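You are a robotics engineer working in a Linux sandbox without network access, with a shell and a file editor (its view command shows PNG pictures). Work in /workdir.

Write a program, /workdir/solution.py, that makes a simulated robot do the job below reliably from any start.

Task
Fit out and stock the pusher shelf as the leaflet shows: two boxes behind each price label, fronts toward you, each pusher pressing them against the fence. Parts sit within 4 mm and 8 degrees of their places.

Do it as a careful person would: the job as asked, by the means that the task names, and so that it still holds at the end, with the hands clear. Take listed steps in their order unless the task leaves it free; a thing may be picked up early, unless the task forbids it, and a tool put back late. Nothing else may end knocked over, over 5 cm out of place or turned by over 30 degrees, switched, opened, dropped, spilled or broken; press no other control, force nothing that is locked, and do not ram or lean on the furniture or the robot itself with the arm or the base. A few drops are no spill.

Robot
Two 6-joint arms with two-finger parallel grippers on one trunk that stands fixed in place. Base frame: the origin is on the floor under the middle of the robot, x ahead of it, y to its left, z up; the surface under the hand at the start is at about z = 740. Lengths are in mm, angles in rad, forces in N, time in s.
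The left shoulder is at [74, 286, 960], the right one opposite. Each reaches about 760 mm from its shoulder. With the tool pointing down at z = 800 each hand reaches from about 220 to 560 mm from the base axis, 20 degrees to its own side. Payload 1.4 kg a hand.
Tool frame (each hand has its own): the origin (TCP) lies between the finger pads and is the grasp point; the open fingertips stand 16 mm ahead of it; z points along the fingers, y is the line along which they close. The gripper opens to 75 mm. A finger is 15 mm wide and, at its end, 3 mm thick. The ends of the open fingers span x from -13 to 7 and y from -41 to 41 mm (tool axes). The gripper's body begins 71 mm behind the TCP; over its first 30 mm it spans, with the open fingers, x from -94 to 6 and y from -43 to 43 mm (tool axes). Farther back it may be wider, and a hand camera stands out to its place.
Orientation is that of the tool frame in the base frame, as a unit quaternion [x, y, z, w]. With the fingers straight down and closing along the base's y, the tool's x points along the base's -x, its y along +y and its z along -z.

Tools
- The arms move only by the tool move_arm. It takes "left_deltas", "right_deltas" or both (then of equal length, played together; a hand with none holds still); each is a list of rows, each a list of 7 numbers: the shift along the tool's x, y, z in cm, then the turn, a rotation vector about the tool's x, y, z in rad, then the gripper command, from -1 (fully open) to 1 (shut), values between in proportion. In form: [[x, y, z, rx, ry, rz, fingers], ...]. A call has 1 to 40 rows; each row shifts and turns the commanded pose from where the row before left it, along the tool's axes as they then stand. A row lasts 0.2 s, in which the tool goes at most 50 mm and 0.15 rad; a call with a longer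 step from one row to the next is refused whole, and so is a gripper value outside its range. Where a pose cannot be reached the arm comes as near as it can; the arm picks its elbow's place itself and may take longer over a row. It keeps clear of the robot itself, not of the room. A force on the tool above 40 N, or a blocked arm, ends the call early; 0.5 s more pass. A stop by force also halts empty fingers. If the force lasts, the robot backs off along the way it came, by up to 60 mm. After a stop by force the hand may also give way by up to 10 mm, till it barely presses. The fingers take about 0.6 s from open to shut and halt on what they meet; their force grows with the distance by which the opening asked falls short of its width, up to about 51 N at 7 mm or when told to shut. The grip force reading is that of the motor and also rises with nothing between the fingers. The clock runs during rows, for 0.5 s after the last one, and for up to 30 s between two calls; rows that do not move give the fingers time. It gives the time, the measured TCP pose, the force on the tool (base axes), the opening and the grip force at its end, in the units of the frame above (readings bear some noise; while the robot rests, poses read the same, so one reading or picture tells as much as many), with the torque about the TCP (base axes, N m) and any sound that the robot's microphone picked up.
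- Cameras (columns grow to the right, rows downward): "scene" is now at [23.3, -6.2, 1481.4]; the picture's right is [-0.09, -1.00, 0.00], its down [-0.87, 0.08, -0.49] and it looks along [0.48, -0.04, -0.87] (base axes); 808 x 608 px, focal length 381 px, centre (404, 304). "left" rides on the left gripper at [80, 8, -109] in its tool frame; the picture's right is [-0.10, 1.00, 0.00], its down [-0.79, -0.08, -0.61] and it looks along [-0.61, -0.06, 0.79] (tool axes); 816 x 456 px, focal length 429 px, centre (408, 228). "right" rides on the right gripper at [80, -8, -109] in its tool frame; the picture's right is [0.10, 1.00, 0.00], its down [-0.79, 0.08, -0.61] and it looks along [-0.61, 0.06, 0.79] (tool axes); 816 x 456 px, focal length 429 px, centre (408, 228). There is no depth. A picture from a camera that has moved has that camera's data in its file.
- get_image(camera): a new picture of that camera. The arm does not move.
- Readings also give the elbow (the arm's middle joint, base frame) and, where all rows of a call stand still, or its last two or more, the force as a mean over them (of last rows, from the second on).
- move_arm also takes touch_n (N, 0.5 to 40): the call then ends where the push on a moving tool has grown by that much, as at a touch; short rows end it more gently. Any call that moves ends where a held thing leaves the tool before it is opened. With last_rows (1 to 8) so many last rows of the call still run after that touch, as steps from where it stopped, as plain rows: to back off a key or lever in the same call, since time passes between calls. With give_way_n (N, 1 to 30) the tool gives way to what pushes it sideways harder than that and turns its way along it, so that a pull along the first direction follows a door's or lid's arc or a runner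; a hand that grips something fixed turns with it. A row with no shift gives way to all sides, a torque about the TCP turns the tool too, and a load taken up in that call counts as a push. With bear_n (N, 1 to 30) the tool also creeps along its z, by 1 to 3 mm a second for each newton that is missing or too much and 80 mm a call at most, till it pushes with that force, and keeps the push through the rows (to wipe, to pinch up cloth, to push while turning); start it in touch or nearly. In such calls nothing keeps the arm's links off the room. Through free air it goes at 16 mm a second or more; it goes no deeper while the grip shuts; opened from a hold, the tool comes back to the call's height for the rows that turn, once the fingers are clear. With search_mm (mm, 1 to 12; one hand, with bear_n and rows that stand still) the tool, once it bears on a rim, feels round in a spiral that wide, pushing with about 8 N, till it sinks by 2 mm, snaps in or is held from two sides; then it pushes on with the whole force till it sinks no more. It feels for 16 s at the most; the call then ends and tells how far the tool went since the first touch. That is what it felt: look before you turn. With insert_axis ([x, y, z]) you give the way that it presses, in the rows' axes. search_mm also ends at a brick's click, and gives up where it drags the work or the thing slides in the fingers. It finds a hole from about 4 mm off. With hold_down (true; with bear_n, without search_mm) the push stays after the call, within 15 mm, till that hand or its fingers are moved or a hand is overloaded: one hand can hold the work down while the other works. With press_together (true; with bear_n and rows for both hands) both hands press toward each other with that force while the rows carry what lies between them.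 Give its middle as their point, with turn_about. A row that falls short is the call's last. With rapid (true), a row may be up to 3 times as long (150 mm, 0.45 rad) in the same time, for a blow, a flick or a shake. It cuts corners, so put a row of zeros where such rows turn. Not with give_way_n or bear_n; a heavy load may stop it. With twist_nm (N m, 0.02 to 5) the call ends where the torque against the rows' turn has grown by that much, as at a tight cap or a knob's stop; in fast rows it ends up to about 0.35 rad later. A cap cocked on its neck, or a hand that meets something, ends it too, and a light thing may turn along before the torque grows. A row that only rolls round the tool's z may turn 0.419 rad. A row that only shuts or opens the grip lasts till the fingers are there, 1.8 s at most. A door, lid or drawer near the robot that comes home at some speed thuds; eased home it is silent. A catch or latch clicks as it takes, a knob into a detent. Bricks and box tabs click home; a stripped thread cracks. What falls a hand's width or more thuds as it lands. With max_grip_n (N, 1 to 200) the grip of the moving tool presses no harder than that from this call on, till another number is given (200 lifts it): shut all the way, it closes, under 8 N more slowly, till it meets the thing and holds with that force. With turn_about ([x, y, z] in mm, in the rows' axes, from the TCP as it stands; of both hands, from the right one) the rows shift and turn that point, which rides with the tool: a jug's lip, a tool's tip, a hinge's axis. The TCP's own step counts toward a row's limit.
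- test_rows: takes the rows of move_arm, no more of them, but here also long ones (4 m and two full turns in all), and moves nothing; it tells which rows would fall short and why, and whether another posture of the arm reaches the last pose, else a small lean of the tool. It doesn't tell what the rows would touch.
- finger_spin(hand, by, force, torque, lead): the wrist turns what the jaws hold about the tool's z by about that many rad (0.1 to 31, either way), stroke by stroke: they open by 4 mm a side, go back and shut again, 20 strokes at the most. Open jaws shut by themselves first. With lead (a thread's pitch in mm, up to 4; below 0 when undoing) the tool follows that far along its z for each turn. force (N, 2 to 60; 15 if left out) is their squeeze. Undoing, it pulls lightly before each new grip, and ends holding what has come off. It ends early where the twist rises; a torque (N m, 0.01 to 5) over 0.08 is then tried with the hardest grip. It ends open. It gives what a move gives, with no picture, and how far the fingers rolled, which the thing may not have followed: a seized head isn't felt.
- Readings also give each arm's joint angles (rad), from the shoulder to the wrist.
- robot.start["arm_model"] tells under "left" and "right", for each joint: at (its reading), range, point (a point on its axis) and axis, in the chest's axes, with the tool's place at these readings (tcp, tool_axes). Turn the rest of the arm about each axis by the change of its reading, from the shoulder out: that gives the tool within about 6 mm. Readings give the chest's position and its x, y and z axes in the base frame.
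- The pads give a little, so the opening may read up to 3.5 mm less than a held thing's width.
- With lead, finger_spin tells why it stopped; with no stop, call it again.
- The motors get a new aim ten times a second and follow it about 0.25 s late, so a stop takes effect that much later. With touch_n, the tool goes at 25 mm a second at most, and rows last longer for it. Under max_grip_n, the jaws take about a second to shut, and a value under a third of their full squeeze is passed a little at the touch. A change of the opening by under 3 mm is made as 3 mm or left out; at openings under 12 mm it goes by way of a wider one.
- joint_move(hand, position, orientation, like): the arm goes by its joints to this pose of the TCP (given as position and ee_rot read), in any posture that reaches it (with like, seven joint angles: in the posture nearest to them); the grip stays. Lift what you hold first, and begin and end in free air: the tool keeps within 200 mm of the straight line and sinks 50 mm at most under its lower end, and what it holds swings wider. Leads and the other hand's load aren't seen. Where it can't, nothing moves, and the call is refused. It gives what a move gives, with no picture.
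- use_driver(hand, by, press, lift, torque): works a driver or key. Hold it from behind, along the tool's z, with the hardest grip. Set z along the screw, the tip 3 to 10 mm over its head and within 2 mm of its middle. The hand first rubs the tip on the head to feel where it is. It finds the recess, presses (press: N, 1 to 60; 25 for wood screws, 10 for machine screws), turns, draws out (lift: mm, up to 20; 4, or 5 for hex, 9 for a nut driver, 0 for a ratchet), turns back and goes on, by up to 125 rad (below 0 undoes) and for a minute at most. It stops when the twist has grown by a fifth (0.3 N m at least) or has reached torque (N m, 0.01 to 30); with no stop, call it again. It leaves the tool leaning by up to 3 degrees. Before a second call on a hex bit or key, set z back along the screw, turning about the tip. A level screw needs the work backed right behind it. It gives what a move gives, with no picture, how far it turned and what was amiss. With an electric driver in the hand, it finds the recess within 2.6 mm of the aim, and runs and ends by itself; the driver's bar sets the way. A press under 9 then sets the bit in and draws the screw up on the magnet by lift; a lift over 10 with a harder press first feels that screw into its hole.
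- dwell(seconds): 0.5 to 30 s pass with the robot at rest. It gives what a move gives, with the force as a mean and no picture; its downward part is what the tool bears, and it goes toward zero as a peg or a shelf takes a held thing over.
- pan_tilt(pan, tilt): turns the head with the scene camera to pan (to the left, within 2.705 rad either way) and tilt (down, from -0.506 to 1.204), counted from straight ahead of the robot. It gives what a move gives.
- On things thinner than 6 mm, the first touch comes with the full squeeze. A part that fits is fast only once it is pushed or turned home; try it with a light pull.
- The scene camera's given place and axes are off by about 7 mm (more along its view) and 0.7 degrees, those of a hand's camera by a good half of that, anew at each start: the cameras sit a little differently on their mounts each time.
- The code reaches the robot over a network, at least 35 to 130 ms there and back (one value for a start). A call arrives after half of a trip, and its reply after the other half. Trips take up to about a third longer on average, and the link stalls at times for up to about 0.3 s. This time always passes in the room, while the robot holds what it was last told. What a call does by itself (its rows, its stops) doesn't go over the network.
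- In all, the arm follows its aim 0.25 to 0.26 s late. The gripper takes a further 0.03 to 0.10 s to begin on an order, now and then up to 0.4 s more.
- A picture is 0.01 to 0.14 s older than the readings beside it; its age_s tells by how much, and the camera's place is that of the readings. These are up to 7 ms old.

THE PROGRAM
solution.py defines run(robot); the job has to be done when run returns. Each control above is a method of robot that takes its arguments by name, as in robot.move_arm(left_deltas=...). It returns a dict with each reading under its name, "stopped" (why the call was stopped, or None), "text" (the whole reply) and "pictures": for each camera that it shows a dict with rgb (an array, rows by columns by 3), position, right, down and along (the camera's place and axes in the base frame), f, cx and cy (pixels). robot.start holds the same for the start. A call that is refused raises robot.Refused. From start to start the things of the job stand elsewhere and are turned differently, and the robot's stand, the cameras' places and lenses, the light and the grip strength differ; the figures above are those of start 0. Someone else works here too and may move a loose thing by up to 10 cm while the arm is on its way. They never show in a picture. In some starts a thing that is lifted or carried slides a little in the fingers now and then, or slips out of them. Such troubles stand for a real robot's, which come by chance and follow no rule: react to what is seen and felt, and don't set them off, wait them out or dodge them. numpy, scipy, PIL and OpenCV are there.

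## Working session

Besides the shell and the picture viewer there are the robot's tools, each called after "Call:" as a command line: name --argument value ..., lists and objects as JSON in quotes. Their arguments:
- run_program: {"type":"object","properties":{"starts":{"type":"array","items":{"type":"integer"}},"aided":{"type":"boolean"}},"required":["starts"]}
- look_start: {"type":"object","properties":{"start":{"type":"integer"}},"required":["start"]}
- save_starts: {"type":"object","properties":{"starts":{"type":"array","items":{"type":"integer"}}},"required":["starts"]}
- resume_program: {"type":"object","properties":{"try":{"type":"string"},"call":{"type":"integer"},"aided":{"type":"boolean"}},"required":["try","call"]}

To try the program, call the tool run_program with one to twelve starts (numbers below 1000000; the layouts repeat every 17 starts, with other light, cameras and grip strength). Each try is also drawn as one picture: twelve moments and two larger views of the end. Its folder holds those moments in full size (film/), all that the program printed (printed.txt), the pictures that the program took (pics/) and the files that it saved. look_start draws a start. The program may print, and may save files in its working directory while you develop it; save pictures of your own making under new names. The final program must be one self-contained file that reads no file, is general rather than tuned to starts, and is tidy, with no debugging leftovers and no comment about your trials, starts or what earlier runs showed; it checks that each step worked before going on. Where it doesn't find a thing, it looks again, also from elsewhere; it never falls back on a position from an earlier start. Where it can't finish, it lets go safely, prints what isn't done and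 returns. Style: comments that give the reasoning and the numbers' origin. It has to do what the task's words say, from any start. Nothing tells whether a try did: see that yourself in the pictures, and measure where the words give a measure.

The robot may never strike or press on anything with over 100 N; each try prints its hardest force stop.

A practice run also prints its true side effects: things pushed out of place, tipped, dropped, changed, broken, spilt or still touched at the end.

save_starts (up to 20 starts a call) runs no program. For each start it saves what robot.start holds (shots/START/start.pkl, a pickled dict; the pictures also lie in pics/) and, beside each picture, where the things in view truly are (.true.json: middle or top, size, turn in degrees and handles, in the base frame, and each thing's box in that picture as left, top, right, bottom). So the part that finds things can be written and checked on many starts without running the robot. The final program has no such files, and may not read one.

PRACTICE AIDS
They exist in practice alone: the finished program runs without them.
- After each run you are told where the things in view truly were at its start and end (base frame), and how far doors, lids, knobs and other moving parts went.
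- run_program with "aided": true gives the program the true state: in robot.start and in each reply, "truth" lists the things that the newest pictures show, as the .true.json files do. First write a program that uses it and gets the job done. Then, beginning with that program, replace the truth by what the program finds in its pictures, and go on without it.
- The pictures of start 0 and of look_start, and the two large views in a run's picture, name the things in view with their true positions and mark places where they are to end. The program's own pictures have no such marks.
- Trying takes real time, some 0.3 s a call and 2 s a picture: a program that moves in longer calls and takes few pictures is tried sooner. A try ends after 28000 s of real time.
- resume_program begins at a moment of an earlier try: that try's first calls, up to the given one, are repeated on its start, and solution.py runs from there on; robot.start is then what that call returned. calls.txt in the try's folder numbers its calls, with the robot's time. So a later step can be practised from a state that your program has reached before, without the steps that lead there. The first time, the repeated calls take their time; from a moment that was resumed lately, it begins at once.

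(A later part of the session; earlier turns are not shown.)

View /tmp/a.png

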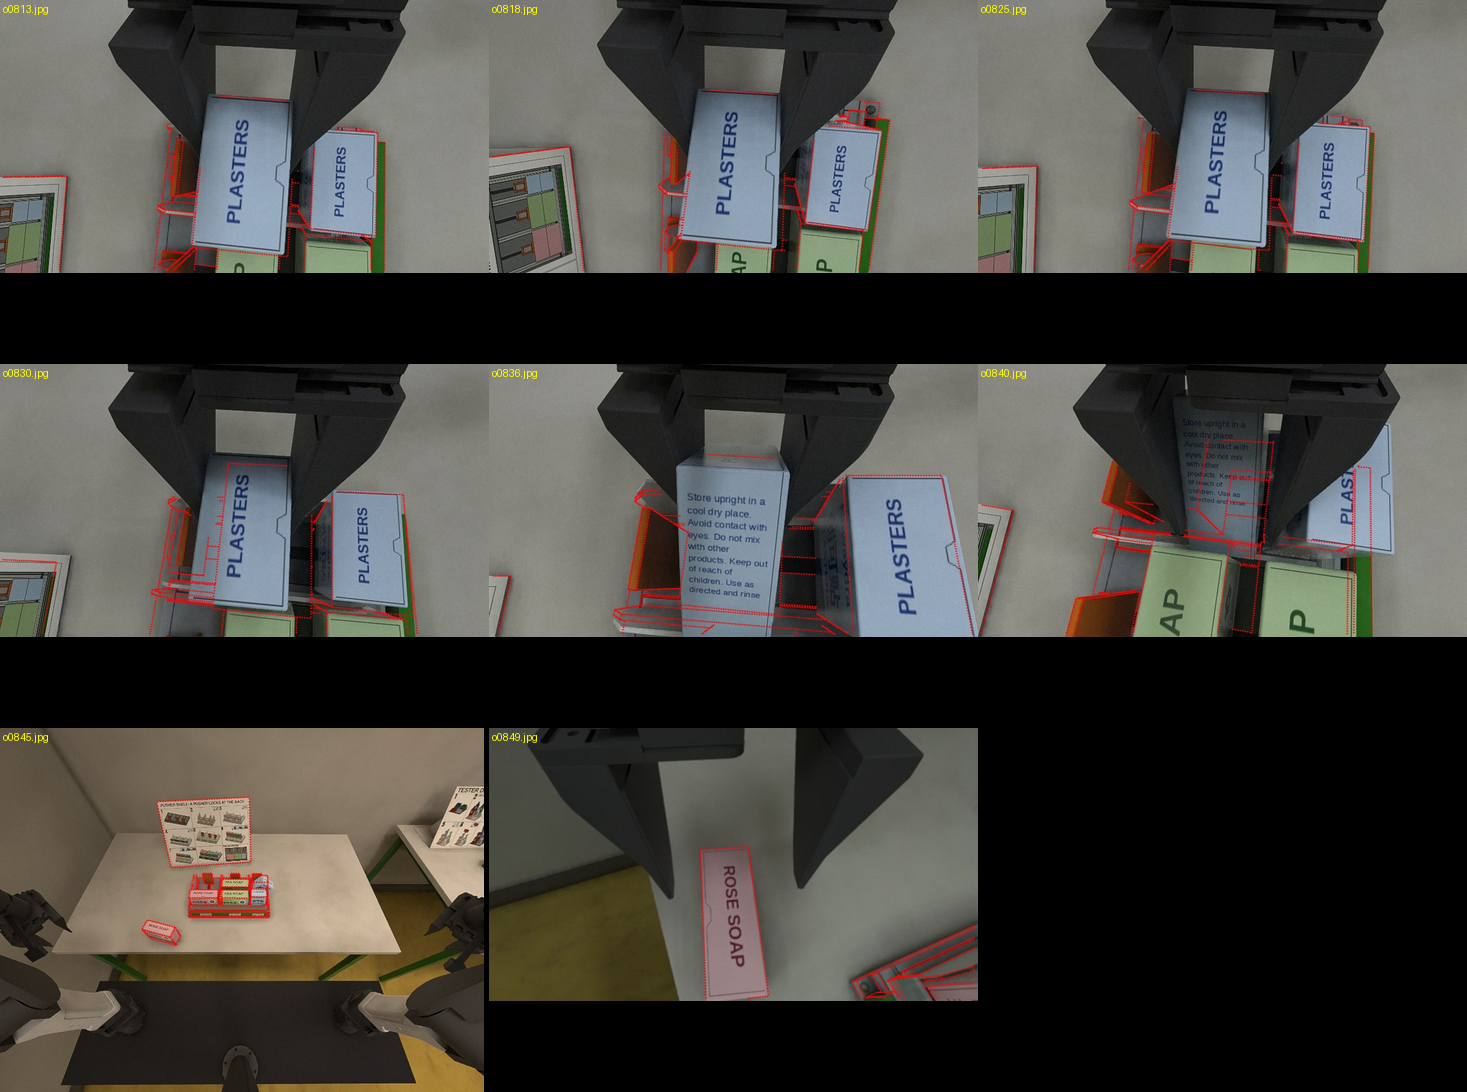

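```bash
cd /workdir && ls && wc -l src/*.py && ls runs | tail -20
```

```text
bak
dev
pics
runs
shots
solution.py
src
start0
   154 src/a_geometry.py
   149 src/b_shapes.py
   290 src/c_vision.py
   245 src/d_arm.py
   462 src/e_planning.py
   349 src/f_finding.py
   641 src/g_job.py
  2290 total
040_start6
040_start7
040_start9
041_start10
041_start14
041_start2
041_start4
041_start8
042_start126
042_start127
042_start128
042_start129
042_start130
042_start131
042_start132
042_start133
042_start134
042_start135
042_start136
042_start137
```

```bash
cd /workdir && cat src/g_job.py
```

```text
# ------------------------------------------------------------------ handling

PARK = np.array([-0.85, -0.2, 1.8, 1.2, np.pi / 2, 0])      # out of the head camera's view of the table

MASS = {"divider": 0.06, "fence": 0.1, "strip": 0.06, "rose": 0.1, "tea": 0.1, "plaster": 0.05}
FREE_SIGHT = (0, -0.27), (0.9, 0.25)            # middle and half size of a hand picture's part without fingers
SQUEEZE = {"rose": 30, "tea": 30, "plaster": 22}            # N; a plaster box caves in at about 37


class Entry:
    """The way of a held thing into its seat, one end first. Places are given by the foot of that
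    leading end: along toward the end of its seat, aside and up, all from where it will rest."""

    def __init__(self, arm, seat):
        self.arm, self.seat = arm, seat
        self.rim, self.within, self.inward, self.pitch = SEATS[arm.held.kind]
        rooms = {}
        for self.end in (-1, 1):
            # The end on the camera's side is nearest to the wrist's axes and wanders least.
            rooms[self.end] = min(arm.room(self.at(-5, 0, self.rim + 4)), 0.12) + 0.01 * self.end * arm.grip[0, 0]
        self.end = max(rooms, key=rooms.get)

    def at(self, along, aside, up, level=False, yaw=0):
        """The tool's pose."""
        tip = self.end * self.arm.held.shape.high[0]
        return (shift(z=up) @ self.seat @ shift(tip + along * self.end * self.inward, aside) @ turn(2, yaw * DEG)
                @ turn(1, 0 if level else self.end * self.pitch * DEG) @ shift(-tip) @ inv(self.arm.grip))

    def ends(self):
        """The places of the leading and of the trailing end."""
        thing = self.arm.held
        tips = np.outer([self.end, -self.end], [thing.shape.high[0], 0, 0])
        off = put(thing.T, tips) - put(self.seat, tips)
        return np.c_[(off @ self.seat[:3, :2]) * [self.end * self.inward, 1], off[:, 2]]

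    def entered(self):
        """Whether each end is below the rim."""
        return self.ends()[:, 2] < self.within


class Worker:
    """The two arms at work in the world. One moves at a time; the other is parked."""

    def __init__(self, robot):
        self.robot, self.world = robot, None
        self.source = None                      # where the thing in hand was taken from the table
        self.arms = [Arm(robot, name) for name in SIDE]

    # ---- getting about

    def outline(self, arm):
        """Points on the hand and on what it holds, in the tool's axes."""
        points = hand_points(round(arm.opening))
        return np.vstack([points, put(arm.grip, own_points(arm.held.kind))]) if arm.held else points

    def travel(self, arm, q):
        way = route(arm, q, self.outline(arm), Relief(self.world.solids(without=arm.held)), self.world.ground)
        check(way, "no clear way for the hand")
        if len(way) > 1:
            stopped = arm.swing(*way[:-1])
            check(not stopped, stopped)
        # The last course is a move of its own, so that it starts from where the arm has really got to.
        stopped = arm.swing(course(arm, arm.q, q))
        check(not stopped, stopped)

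    def park(self, arms):
        for arm in arms:
            if np.abs(arm.q - PARK).max() > 0.15:
                self.travel(arm, PARK)

    def go(self, arm, T):
        self.park(other for other in self.arms if other is not arm)
        self.travel(arm, arm.joints_for(T))

    def glide(self, arm, *poses, step=15):
        stopped = arm.move(*poses, step=step)
        check(not stopped, stopped)

    def creep(self, arm, T, stages=3):
        """A short move in stages, each of which takes back what friction has bent the last one by."""
        start = arm.T
        for k in range(stages):
            self.glide(arm, blend(start, T, (k + 1) / stages), step=5)

    # ---- looking with the hand

    def sight(self, arm, wanted=None, reach=9):
        """Take a hand picture and learn from it. The view's `found` tells each thing's match and
        number of points."""
        world, picture, best = self.world, arm.look(), None
        before = {t: t.T for t in world.things if t is not arm.held and t is not world.leaflet}
        if arm.held:
            arm.check_grip(picture)
        # A right fit rates about 0.6. One that rates less may have locked on the neighbours of the
        # shelf's many parallel lines, so a wider search follows.
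        for wide in (False, True) if arm.calibrated else (True,):
            view = copy.copy(picture)
            for thing, T in before.items():
                thing.T, thing.C = T, None
            if wide:
                arm.place(view, doubt=25)
                pixels, rolls = (24, [0]) if arm.calibrated else (75, np.arange(-9, 10, 3))
                aim_camera(view, [*before], world.things, pixels, rolls)
            view.found = world.refine(view, [*before], wanted, reach)
            match, counts = np.array(list(view.found.values())).T
            view.match = match @ counts / counts.sum() if counts.sum() > 80 else 0
            if not best or view.match > best.match + 0.05:
                best, after = view, {t: t.T for t in before}
            if view.match > 0.55 or counts.sum() < 150:
                break
        for thing, T in after.items():
            thing.T = T
        if best.match > MATCHED:
            arm.learn(best)
        if arm.held:
            arm.held.T = arm.T @ arm.grip
        return best

    def lookouts(self, arm, target, distances):
        """Tool poses, well above everything and within the table's width (there are walls beyond),
        from which the hand's camera sees the target."""
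        T = looks_at(arm, target, distances)
        T = T[self.world.within(T[:, :3, 3], -400, 400, 560)]
        return T[Relief(self.world.solids()).gap(T, hand_points(75)[::3], WIDE) > 60]

    def nearer_arm(self, point):
        return self.arms[int(point[1] < 0)]

    def side_views(self, arm, thing):
        """Hand pictures of a thing, one after another, from about 35 degrees beside it and with as
        much of it in sight as can be."""
        T = self.lookouts(arm, put(thing.T, thing.shape.high * [0, 0, 0.5]), (260, 330))
        cameras = T @ arm.mount
        eyes = put(inv(thing.T), cameras[:, :3, 3])
        costs = np.abs(np.abs(eyes[:, 1]) / np.linalg.norm(eyes, axis=1) - 0.6) + np.abs(eyes[:, 0]) / 1000
        costs += np.linalg.norm(arm.joints_for(T) - arm.q, axis=1) / 20
        points = put(thing.T, block(*np.linspace(thing.shape.low, thing.shape.high, 3).T))
        P = put_all(inv(cameras), points)
        costs += (np.abs(P[..., :2] / P[..., 2:] - FREE_SIGHT[0]) > FREE_SIGHT[1]).any(2).mean(1)
        others = [t for t in self.world.things if t is not thing]
        for k in np.argsort(costs)[:40]:
            depths = [t.shape.hit(put(inv(t.T), cameras[k, :3, 3]), (points - cameras[k, :3, 3]) @ t.T[:3, :3])[0]
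                      for t in others]
            costs[k] += (np.min(depths, 0) < 1).mean() - 1
        for _ in range(min(len(T), 3)):
            k = costs.argmin()
            costs += 2 * (np.linalg.norm(eyes - eyes[k], axis=1) < 120)
            self.go(arm, T[k])
            yield self.sight(arm, None if thing.home else thing, 25)

    def inspect(self, thing):
        """Confirm where a loose thing stands and which way it faces."""
        if not thing.on_shelf and self.world.within(thing.T[:3, 3], FENCE_X - 6, 167, 179):     # it has dropped there
            thing.T = shift(z=DECK if thing.item in LANES else FLOOR) @ thing.T
        for view in self.side_views(self.nearer_arm(thing.T[:3, 3]), thing):
            if thing.item == "strip":
                self.world.check_stance(view, thing)
            if view.found[thing][0] > MATCHED and self.world.check_front(view, thing):
                self.world.note_ground(thing)
                thing.inspected = True
                break
        return thing.inspected

    def search_around(self, point):
        """Look down on a point of the table with a hand's camera, for the parts that are missing."""
        arm = self.nearer_arm(point)
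        T = self.lookouts(arm, point, (380, 440))
        if len(T):
            self.go(arm, T[(T @ arm.mount)[:, 2, 3].argmax()])
            self.world.find_missing(Finder(self.sight(arm).halved()))

    def account_for_parts(self):
        """Make sure of every loose part: one that is overlooked could be run into."""
        world = self.world
        places = list(put(world.shelf.T, block((-100, 120), (0, 230, -230, 440, -440), [0])))
        for _ in range(40):
            unsure = [t for t in world.parts if not (t.home or t.inspected)]
            if unsure:
                thing = max(unsure, key=lambda t: t.T[1, 3])
                if not self.inspect(thing):
                    note("   NOT THERE", thing.kind, show(thing.T))
                    world.parts.remove(thing)
                    world.recall()
                    places.insert(0, thing.T[:3, 3])
            elif world.missing() and places:
                self.search_around(places.pop(0))
        check(not world.missing(), "not found standing on the table: " + ", ".join(world.missing()))

    def seated(self, arm, thing, seat):
        """Whether a part that has just been let go sits in its seat, the right way round."""
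        shown = False
        for view in self.side_views(arm, thing):
            thing.T, shown = seat, shown or view.found[thing][0] > 0.5
            if verdict := seating(view, thing, self.world.things):
                return verdict > 0 and self.world.check_front(view, thing) >= 0
        return shown

    def calibrate(self, arm):
        """Look at the shelf from five postures, each as unlike the earlier ones as can be."""
        T = self.lookouts(arm, put(self.world.shelf.T, np.array([40, 60 * arm.side, 20])), (280, 340))
        q = arm.joints_for(T)
        novelty, seen, matches = -np.linalg.norm(q - np.median(q, 0), axis=1), [], 0
        for k in range(5):
            seen.append(novelty.argmax())
            novelty = np.linalg.norm(q[:, None] - q[seen], axis=2).min(1)
            self.go(arm, T[seen[-1]])
            if k == 0:
                arm.find_fingers()
            matches += self.sight(arm).match > MATCHED
        arm.calibrated = matches >= 4
        if not arm.calibrated:
            arm.forget()
            raise Trouble(f"the {arm.name} hand's pictures don't fit the shelf")

    # ---- taking and leaving

    def take(self, arm, thing, grip, opening):
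        arm.open_to(opening)
        for rise, least in ((2 * RISE, 0.2), (RISE, 0.32)):
            above, lean = hover(arm, thing.T @ grip.take, rise, astride=True)
            if np.isfinite(lean):
                self.go(arm, above)
                view = self.sight(arm, thing)
                check(view.found[thing][0] > least, f"the {thing.kind} is not where it was")
        T = thing.T @ grip.take
        arm.settle(hover(arm, T, RISE, astride=True)[0], 2, 1, 2)
        self.glide(arm, T)
        arm.settle(T)
        note("   at grip", tw(inv(arm.T) @ T), arm.room(T))
        check(arm.miss(T)[0] < 5, "the fingers met something")
        arm.open_to(0, max_grip_n=SQUEEZE.get(thing.kind, 200))
        arm.play(arm.still(2))
        check(-3.5 < arm.opening - grip.width < 2.5 + grip.span - grip.width, "the fingers missed")
        # The pads centre the thing and turn it flat; in their own plane it stays where it was.
        short = twist(untwist(inv(T) @ arm.T) * [1, 0, 1, 0, 1, 0])
        arm.hold(thing, inv(grip.T @ short), grip.release)
        arm.load = MASS[thing.item]
        self.glide(arm, hover(arm, arm.T, RISE, astride=True)[0])
        if grip.slant:
            arm.hold(thing, inv(grip.held_at(arm.opening) @ short), grip.release)

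    def let_go(self, arm, rest):
        """Leave the held thing, which will come to rest at this pose."""
        arm.relax()
        arm.held.T, arm.held, arm.load = rest, None, 0.0
        arm.open_to(arm.release)
        self.glide(arm, hover(arm, arm.T, RISE)[0], step=10)

    def bring(self, arm, stop):
        """Carry the held thing to above a stop, and see there how it sits in the fingers."""
        for _ in range(3):
            grip = arm.grip
            self.go(arm, hover(arm, arm.tool_for(shift(stop.beyond) @ stop.T), stop.rise + RISE * arm.swung)[0])
            self.sight(arm)
            if arm.grip is grip or arm.swung:
                break

    def set_down(self, arm, stop):
        self.bring(arm, stop)
        T = arm.tool_for(stop.T)
        self.glide(arm, shift(z=6) @ T, step=10)
        arm.settle(shift(z=6) @ T, 1.5, 0.5, 2)
        self.glide(arm, shift(z=-9) @ T, step=4)
        rest = arm.T @ inv(T) @ stop.T
        self.let_go(arm, standing(*rest[:2, 3], yaw_of(rest)))

    def put_back(self, arm):
        """Set the held thing down on the table, if possible where it came from."""
        planner = Planner([arm], arm.held, self.world.solids(without=arm.held), self.world.ground)
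        stop = planner.resting_place(arm, arm.tool_for(pose()), self.source)
        check(stop, "no place to set it down")
        self.set_down(arm, stop)

    def put_below(self, arm):
        """The last resort: lower the held thing onto whatever lies below it."""
        thing, relief = arm.held, Relief(self.world.solids(without=arm.held))
        arm.move(shift(z=-relief.gap(arm.T, self.outline(arm))) @ arm.T, step=8)
        self.let_go(arm, standing(*thing.T[:2, 3], yaw_of(thing.T)))

    def seat_part(self, arm, stop):
        """Put a thin part in as a person would: one end first, pecking about until it drops below
        the rim; then along to the seat's end, which lines up the other end; then level."""
        entry, kind = Entry(arm, stop.T), arm.held.kind
        at, rim = entry.at, entry.rim
        asides = np.arange(-5, 5.1, 0.25)
        odds = np.exp(-0.5 * (asides / 1.8) ** 2)   # of the seat's lying there; it has 1.2 mm of play a side
        strays = [0]                            # by how much the joints' friction bends the way down
        for along in [-5] * 4 + [-8] * 6:
            aside = asides[gaussian_filter(odds, 3).argmax()] - np.mean(strays)
            self.glide(arm, at(along, aside, rim + 4), step=12)
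            arm.settle(at(along, aside, rim + 4), 0.6, 0.2, 2)
            self.glide(arm, at(along, aside, min(rim - 15, -1)), step=5)
            note("peck", along, aside, entry.ends().ravel())
            if entry.entered()[0]:
                break
            odds[np.abs(asides - entry.ends()[0, 1]) < 1.1] *= 0.2
            strays.append(entry.ends()[0, 1] - aside)
            arm.relax()
        check(entry.entered()[0], f"the {kind} did not find its way in")
        # The end stays pressed down meanwhile, or it climbs the wall that it is pushed against.
        # If it stops short of where the seat should end, it may only have stuck.
        along, aside, _ = entry.ends()[0]
        for _ in range(2):
            aim = max(along, 0) + 10
            self.glide(arm, at(aim, aside, min(rim - 12, 2)), step=4)
< truncated lines 308-345 >
...        self.creep(arm, at(off + 3, 0, rim - 15, True), 2)
                self.watch(arm)
                note("levelled", entry.ends().ravel())
                if entry.entered().all():
                    break
            off += 5 if entry.entered()[0] else -5
            arm.relax()
            self.glide(arm, shift(z=20) @ arm.T)
        else:
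            raise Trouble(f"the {kind} box did not find its way in")
        self.creep(arm, at(off, 0, 10, True), 2)
        if arm.room(shift(z=10) @ stop.end @ inv(arm.grip)) > 0.05:
            entry.seat = stop.end
            self.glide(arm, at(off, 0, 9, True), step=6)
        arm.settle(at(off, 0, 7, True), 1, 0.5, 2)
        self.glide(arm, at(off, 0, -5, True), step=4)
        self.sight(arm)
        note("down", entry.ends().ravel())
        check(entry.ends()[:, 2].max() < 8, f"the {kind} box did not go all the way down")

    def plan(self, things, goals):
        """The cheapest first carry toward a goal for any of these things: its planner, hand, grip and stop; or None."""
        world, least, best = self.world, np.inf, None
        for thing in things:
            planner = Planner(self.arms, thing, world.solids(without=thing), world.ground)
            leg = planner.first_leg(goals, least)
            if leg and leg[0] < least:
                least, best = leg[0], (planner, *leg[1:])
        return best

    def carry(self, kind, goals, home):
        """Bring a loose thing of this kind to one of the goals, or at least a stage nearer.
        One that lies askew on the shelf goes first."""
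        spare = [t for t in self.world.parts if t.item == kind and not t.home]
        loose = [t for t in spare if t.kind == kind]
        leg = self.plan([t for t in loose if t.on_shelf] or loose, goals)
        if not leg:
            return self.rescue(min(spare, key=lambda t: t in loose))
        planner, arm, grip, stop = leg
        thing = planner.thing
        note("leg", arm.name, kind, show(thing.T), show(grip.T), grip.slant, "goal" if stop in goals else "relay", show(stop.T))
        if not thing.on_shelf:
            self.source = thing.T
        try:
            self.take(arm, thing, grip, planner.opening(arm, grip)[0])
            if stop not in goals:
                return self.set_down(arm, stop)
            self.bring(arm, stop)
            check(not arm.swung, f"the {kind} has swung round in the fingers")
            if kind in LANES:
                self.lower_box(arm, stop)
                thing.home = home
                # One that leans toward the robot falls back on its foot.
                middle = put(thing.T, thing.shape.low * [0, 1, 0]) + thing.shape.high[1] * self.world.shelf.T[:3, 0]
                self.let_go(arm, standing(*middle[:2], yaw_of(stop.T), TABLE + DECK))
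                self.sight(arm, thing)
                note("placed", tw(inv(stop.end) @ thing.T))
            else:
                self.seat_part(arm, stop)
                thing.home = home
                self.let_go(arm, stop.T)
                check(self.seated(arm, thing, stop.T), f"the {kind} does not sit right")
        except Trouble:
            thing.home, thing.inspected = None, False
            arm.mishaps[grip] += 1
            raise

    def hand_over(self, giver, stop):
        """Hold the fallen strip out to the other hand, which takes it by its thickness and sets it down upright."""
        self.bring(giver, stop)
        strip, taker = giver.held, self.arms[giver.side > 0]
        upright = strip.T @ shift(0, strip.shape.low[1], strip.shape.high[2] / 2) @ turn(0, -np.pi / 2)
        # The two hands' fingers are clear of each other from 80 mm apart.
        grips = [g for g in grips_for("strip") if abs(g.T[0, 3] - inv(giver.grip)[0, 3]) > 80]
        costs = reach_costs(taker, upright[None], [g.T for g in grips], 0)[0] + [g.cost for g in grips]
        check(costs.min() < np.inf, "the other hand can't reach the strip")
        grip = grips[costs.argmin()]
        T = upright @ grip.T
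        note("hand over", giver.name, show(inv(giver.grip)), show(grip.T), show(stop.T))
        taker.open_to(grip.width + PICK_PLAY[0])
        self.travel(taker, taker.joints_for(T @ shift(z=-60)))
        self.glide(taker, T)
        taker.settle(T)
        taker.open_to(0, max_grip_n=200)
        taker.play(taker.still(2))
        taken = abs(taker.opening - grip.width) < 3.5
        note("   taken", taken, taker.opening, tw(inv(T) @ taker.T))
        if taken:
            giver.held, giver.load, taker.load = None, 0.0, giver.load
            strip.become("strip", taker.T @ inv(grip.T))
        leaver = giver if taken else taker
        leaver.open_to(50)
        leaver.move(leaver.T @ shift(z=-60))
        check(taken, "the other hand missed the strip")
        taker.hold(strip, inv(grip.T), grip.release)
        self.put_back(taker)

    def rescue(self, thing):
        """Bring a thing that has been dropped back on its foot, or first to where there is room to
        take it. The next look round shows how it has ended up."""
        check(thing.item == "strip" or thing.kind != thing.item, f"no {thing.item} is within reach")
        planner = Planner(self.arms, thing, self.world.solids(without=thing), self.world.ground)
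        goals, self.source, thing.inspected = meetings(), thing.T, False
        if thing.kind == "fallen strip" and (leg := planner.first_leg(goals, np.inf)):
            _, arm, grip, stop = leg
            note("leg", arm.name, thing.kind, show(thing.T), show(grip.T), "goal" if stop in goals else "relay", show(stop.T))
            self.take(arm, thing, grip, planner.opening(arm, grip)[0])
            return self.hand_over(arm, stop) if stop in goals else self.set_down(arm, stop)
        plan = thing.item in LANES and planner.tipping(thing.T) or planner.dragging()
        check(plan, f"no room to stand the {thing.item} up")
        arm, way = plan
        note("stroke", arm.name, show(thing.T), show(way[0]), way[-1][:3, 3] - way[0][:3, 3])
        arm.open_to(0)
        self.go(arm, hover(arm, thing.T @ way[0], RISE)[0])
        check(self.sight(arm, thing).found[thing][0] > MATCHED, f"the {thing.item} is not where it was")
        self.glide(arm, thing.T @ way[0])
        arm.settle(thing.T @ way[0])
        self.glide(arm, *thing.T @ way[1:], step=4)
        arm.relax()
        self.glide(arm, hover(arm, arm.T, RISE)[0])

    def shove(self, lane, distance, overrun):
        """Move a pusher by this distance with shut fingers."""
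        world, pusher = self.world, self.world.pushers[lane]
        fixed = Relief(STAND + solids_of(t for t in world.things if t is not pusher and t not in world.boxes_in(lane)))
        plan = Planner(self.arms, pusher, world.solids(without=pusher), world.ground).shove(distance, overrun, fixed)
        check(plan, "the pusher is out of reach")
        arm, start, mark = plan
        along = world.shelf.T[:3, 0] * np.sign(distance)
        arm.open_to(0)
        self.go(arm, hover(arm, start, 35)[0])
        self.sight(arm)
        self.glide(arm, start)
        arm.settle(start, 1.5, 1, 2)
        for _ in range(4):
            self.glide(arm, mark, step=12)
            note("shove", arm.name, tw(inv(pose(mark[:3, 3])) @ pose(arm.T[:3, 3]))[:3])
            if (mark - arm.T)[:3, 3] @ along < 2:
                break
        if distance > 0:
            arm.relax()
        pusher.T = world.pusher_at(lane, PUSHER_LOCK if distance > 0 else stocked_travel(lane))
        self.glide(arm, pose(-12 * along) @ arm.T, hover(arm, pose(-12 * along) @ arm.T, 35)[0])


def stocked_travel(lane):
    """How far back two boxes that stand against the fence hold their pusher."""
    return FENCE_FACE + 4 * SHAPES[lane].high[1] - SHAPES["pusher"].low[0] - PUSHER_X


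# ------------------------------------------------------------------ the job

class Job(Worker):

    def __init__(self, robot):
        super().__init__(robot)
        self.head_error = pose()                # the head camera's true pose in its given one
        self.tries = collections.Counter()      # per step

    def filled(self, home):
        return any(t.home == home for t in self.world.parts)

    def stock(self, lane, home):
        world = self.world
        for box in world.parts:
            # One that has slipped out of the fingers into its place may stay there.
            T = inv(world.shelf.T) @ box.T
            in_place = box.on_shelf and abs(T[1, 3] - LANES[lane]) < 6 and T[1, 0] < -0.99
            if box.kind == lane and in_place and not box.home:
                box.home = home
                return
        backs = [put(inv(world.shelf.T) @ t.T, t.shape.corners)[:, 0].max() for t in world.boxes_in(lane)]
        # The fingers pass above the fence, but need 14 mm between two boxes.
        self.carry(lane, lane_goals(world.shelf, lane, max(backs, default=FENCE_FACE - 11) + 14), home)

    def release(self, lane):
        """Pull a pusher off its lock, and see that it has pressed the boxes against the fence.
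        Print on the lids passes for edges, so the back box has to match better there than where it was."""
        world = self.world
        back, _, _ = moving = [*world.boxes_in(lane), world.pushers[lane]]
        stayed = [Thing(t.kind, t.T, spread(1, 0.5)) for t in moving]
        others = [t for t in world.things if t not in moving]
        # At the end of its reach the finger may come down 10 mm farther back than meant.
        self.shove(lane, -26 - 6 * min(self.tries[f"release the {lane} pusher"] - 1, 2), -20)
        self.survey()
        check(world.travel(lane) < PUSHER_LOCK - 6, "the pusher is still locked")
        for view in self.side_views(self.nearer_arm(back.T[:3, 3]), back):
            (match, count), rival = view.found[back], fit(view, stayed, others + stayed, (2, 1.2, 0.7))[0][0]
            note("released", match, count, rival)
            if count > 30 and match > max(rival + 0.1, 0.42):
                return
        for thing, old in zip(moving, stayed):
            thing.T = old.T
        raise Trouble("the boxes have not moved up to the fence")

    def stages_left(self):
        """What the leaflet shows and is not done yet, stage by stage: the names of each stage's
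        steps, and what does them. Within a stage the order is free."""
        world = self.world

        def fitting(kind, seats):
            return {name: functools.partial(self.carry, kind, seat_goals(world.shelf, kind, y), name)
                    for name, y in seats.items() if not self.filled(name)}

        # The middle lane comes first, while the hand can still lean over the outer ones.
        rows = [{f"{row} {lane} box": functools.partial(self.stock, lane, f"{row} {lane} box")
                 for lane in ("tea", "plaster", "rose") if not self.filled(f"{row} {lane} box")}
                for row in ("front", "back")]
        unfilled = [lane for lane in LANES if len(world.boxes_in(lane)) < 2]
        locks = {f"lock the {lane} pusher": functools.partial(self.shove, lane, PUSHER_LOCK + 2 - world.travel(lane), 4)
                 for lane in unfilled if world.travel(lane) < PUSHER_LOCK - 6}
        releases = {f"release the {lane} pusher": functools.partial(self.release, lane)
                    for lane in LANES if lane in unfilled or world.travel(lane) > stocked_travel(lane) + 4}
        stages = [fitting("divider", {f"divider {k + 1}": y for k, y in enumerate(POCKET_YS)}),
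                  fitting("fence", {"fence": 0}), fitting("strip", {"price strip": 0}), locks, *rows, releases]
        return list(filter(None, stages))

    def survey(self):
        self.park(self.arms)
        view = View(self.robot.get_image(camera="scene")["pictures"]["scene"])
        view.T, view.C = view.given @ self.head_error, spread(2, 0.2) if self.world else view.C
        view.hidden = view.cover(STAND[:1] + [s for arm in self.arms for s in arm.solids()], 3)
        finder = Finder(view)
        self.world = self.world or World(finder)
        self.world.survey(finder)
        self.head_error = inv(view.given) @ view.T
        return view

    def find_shelf(self):
        """The first look. With the head straight and tilted by 1 rad, the whole table is in view."""
        for arm in self.arms:
            arm.swing(course(arm, arm.q, PARK))
        for pan, tilt in ((0, 1.0), (0.2, 0.85), (-0.2, 0.85), (0, 1.15), (0, 0.7)):
            self.robot.pan_tilt(pan=pan, tilt=tilt)
            with contextlib.suppress(Trouble):
                self.survey()
                break
        check(self.world, "the shelf and its leaflet are not in sight")
        self.robot.pan_tilt(pan=0, tilt=1.0)

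    def look_round(self):
        for arm in self.arms:
            if not arm.calibrated:
                self.calibrate(arm)
        self.survey()
        self.account_for_parts()

    def recover(self, last):
        """Put back what a hand holds, and lift the hands clear."""
        for arm in self.arms:
            if arm.held and last:
                self.put_below(arm)
            elif arm.held:
                arm.relax()
                arm.move(hover(arm, arm.T, RISE)[0])
                self.put_back(arm)
            elif np.abs(arm.q - PARK).max() > 0.15:
                arm.relax()
                arm.open_to(max(arm.opening + 10, 20))
                arm.move(hover(arm, arm.T, RISE)[0])

    def attempt(self, name, action):
        """Whether an action has worked. After trouble, the hands are made free for the next one."""
        for k in range(5):
            try:
                self.recover(k == 4) if k else action()
                return k == 0
            except (Trouble, self.robot.Refused) as trouble:
                print(f"{name}: {trouble}")
        return False

    def work(self):
        """Each round looks afresh and takes a step of the first stage that is not done, so one that
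        has failed is tried again. One that keeps failing lets the others of its stage go first."""
        self.find_shelf()
        tries = self.tries
        while max(tries.values(), default=0) < 12 and not any(arm.held for arm in self.arms):
            if not self.attempt("looking round", self.look_round):
                tries["looking round"] += 4
            elif stages := self.stages_left():
                name = min(stages[0], key=lambda name: tries[name] // 5)
                note("STEP", name)
                tries[name] += 1
                self.attempt(name, stages[0][name])
            else:
                return


def run(robot):
    job = Job(robot)
    try:
        job.work()
        job.park(job.arms)
    except (Trouble, robot.Refused) as trouble:
        print(f"Stopped: {trouble}")
    left = [name for stage in job.stages_left() for name in stage] if job.world else ["everything"]
    print("Not done: " + ", ".join(left) if left else "The shelf is fitted out and stocked.")
```

```bash
cd /workdir && sed -n 305,350p src/g_job.py
```

```text
        for _ in range(2):
            aim = max(along, 0) + 10
            self.glide(arm, at(aim, aside, min(rim - 12, 2)), step=4)
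            note("slid", entry.ends().ravel())
            along = entry.ends()[0, 0]
            if 0.25 < along < aim - 5:
                break
        check(along < aim - 5, f"the {kind} did not meet the end of its seat")
        along += 2
        self.glide(arm, at(along, aside, -2, True), step=2)
        note("down", entry.ends().ravel())
        # If the other end has caught on the rim, work it in: along, to and fro sideways, and down.
        for _ in range(2):
            if entry.ends()[:, 2].max() > 3.5:
                self.glide(arm, *(at(along, aside, -3, True, yaw) for yaw in (1.5, -1.5, 0)), step=2)
                note("pushed", entry.ends().ravel())
        # With one end in a slot it can't fall over, and a look tells more about the other end than
        # the readings do. The strip would fall off its rib, so it has to be in with both.
        _, asides, ups = entry.ends().T
        trailing = ups[1] < rim if entry.inward > 0 else entry.entered()[1] and abs(asides.mean()) < 4.5
        check(entry.entered()[0] and trailing, f"the {kind} did not go down")

    def watch(self, arm):
        """Look at the held thing. To make up for a wide swing, the hand would have to lean onto its neighbours."""
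        self.sight(arm)
        check(not arm.swung, f"the {arm.held.kind} has swung round in the fingers")

    def lower_box(self, arm, stop):
        """Lower a box between two dividers, which leave it 5 mm: one end first, then over to that
        side, level, and back to the middle. A box that catches turns in the fingers, which the
        readings don't show, so the camera watches."""
        entry, kind, off = Entry(arm, stop.T), arm.held.kind, 0
        at, rim = entry.at, entry.rim
        for _ in range(4):
            self.glide(arm, at(off - 8, 0, rim + 12), step=12)
            self.creep(arm, at(off - 8, 0, rim - 12))
            self.watch(arm)
            note("peck", off - 8, 0, entry.ends().ravel())
            if entry.entered()[0]:
                self.creep(arm, at(off + 3, 0, rim - 11), 2)
                self.creep(arm, at(off + 3, 0, rim - 15, True), 2)
                self.watch(arm)
                note("levelled", entry.ends().ravel())
                if entry.entered().all():
                    break
            off += 5 if entry.entered()[0] else -5
```

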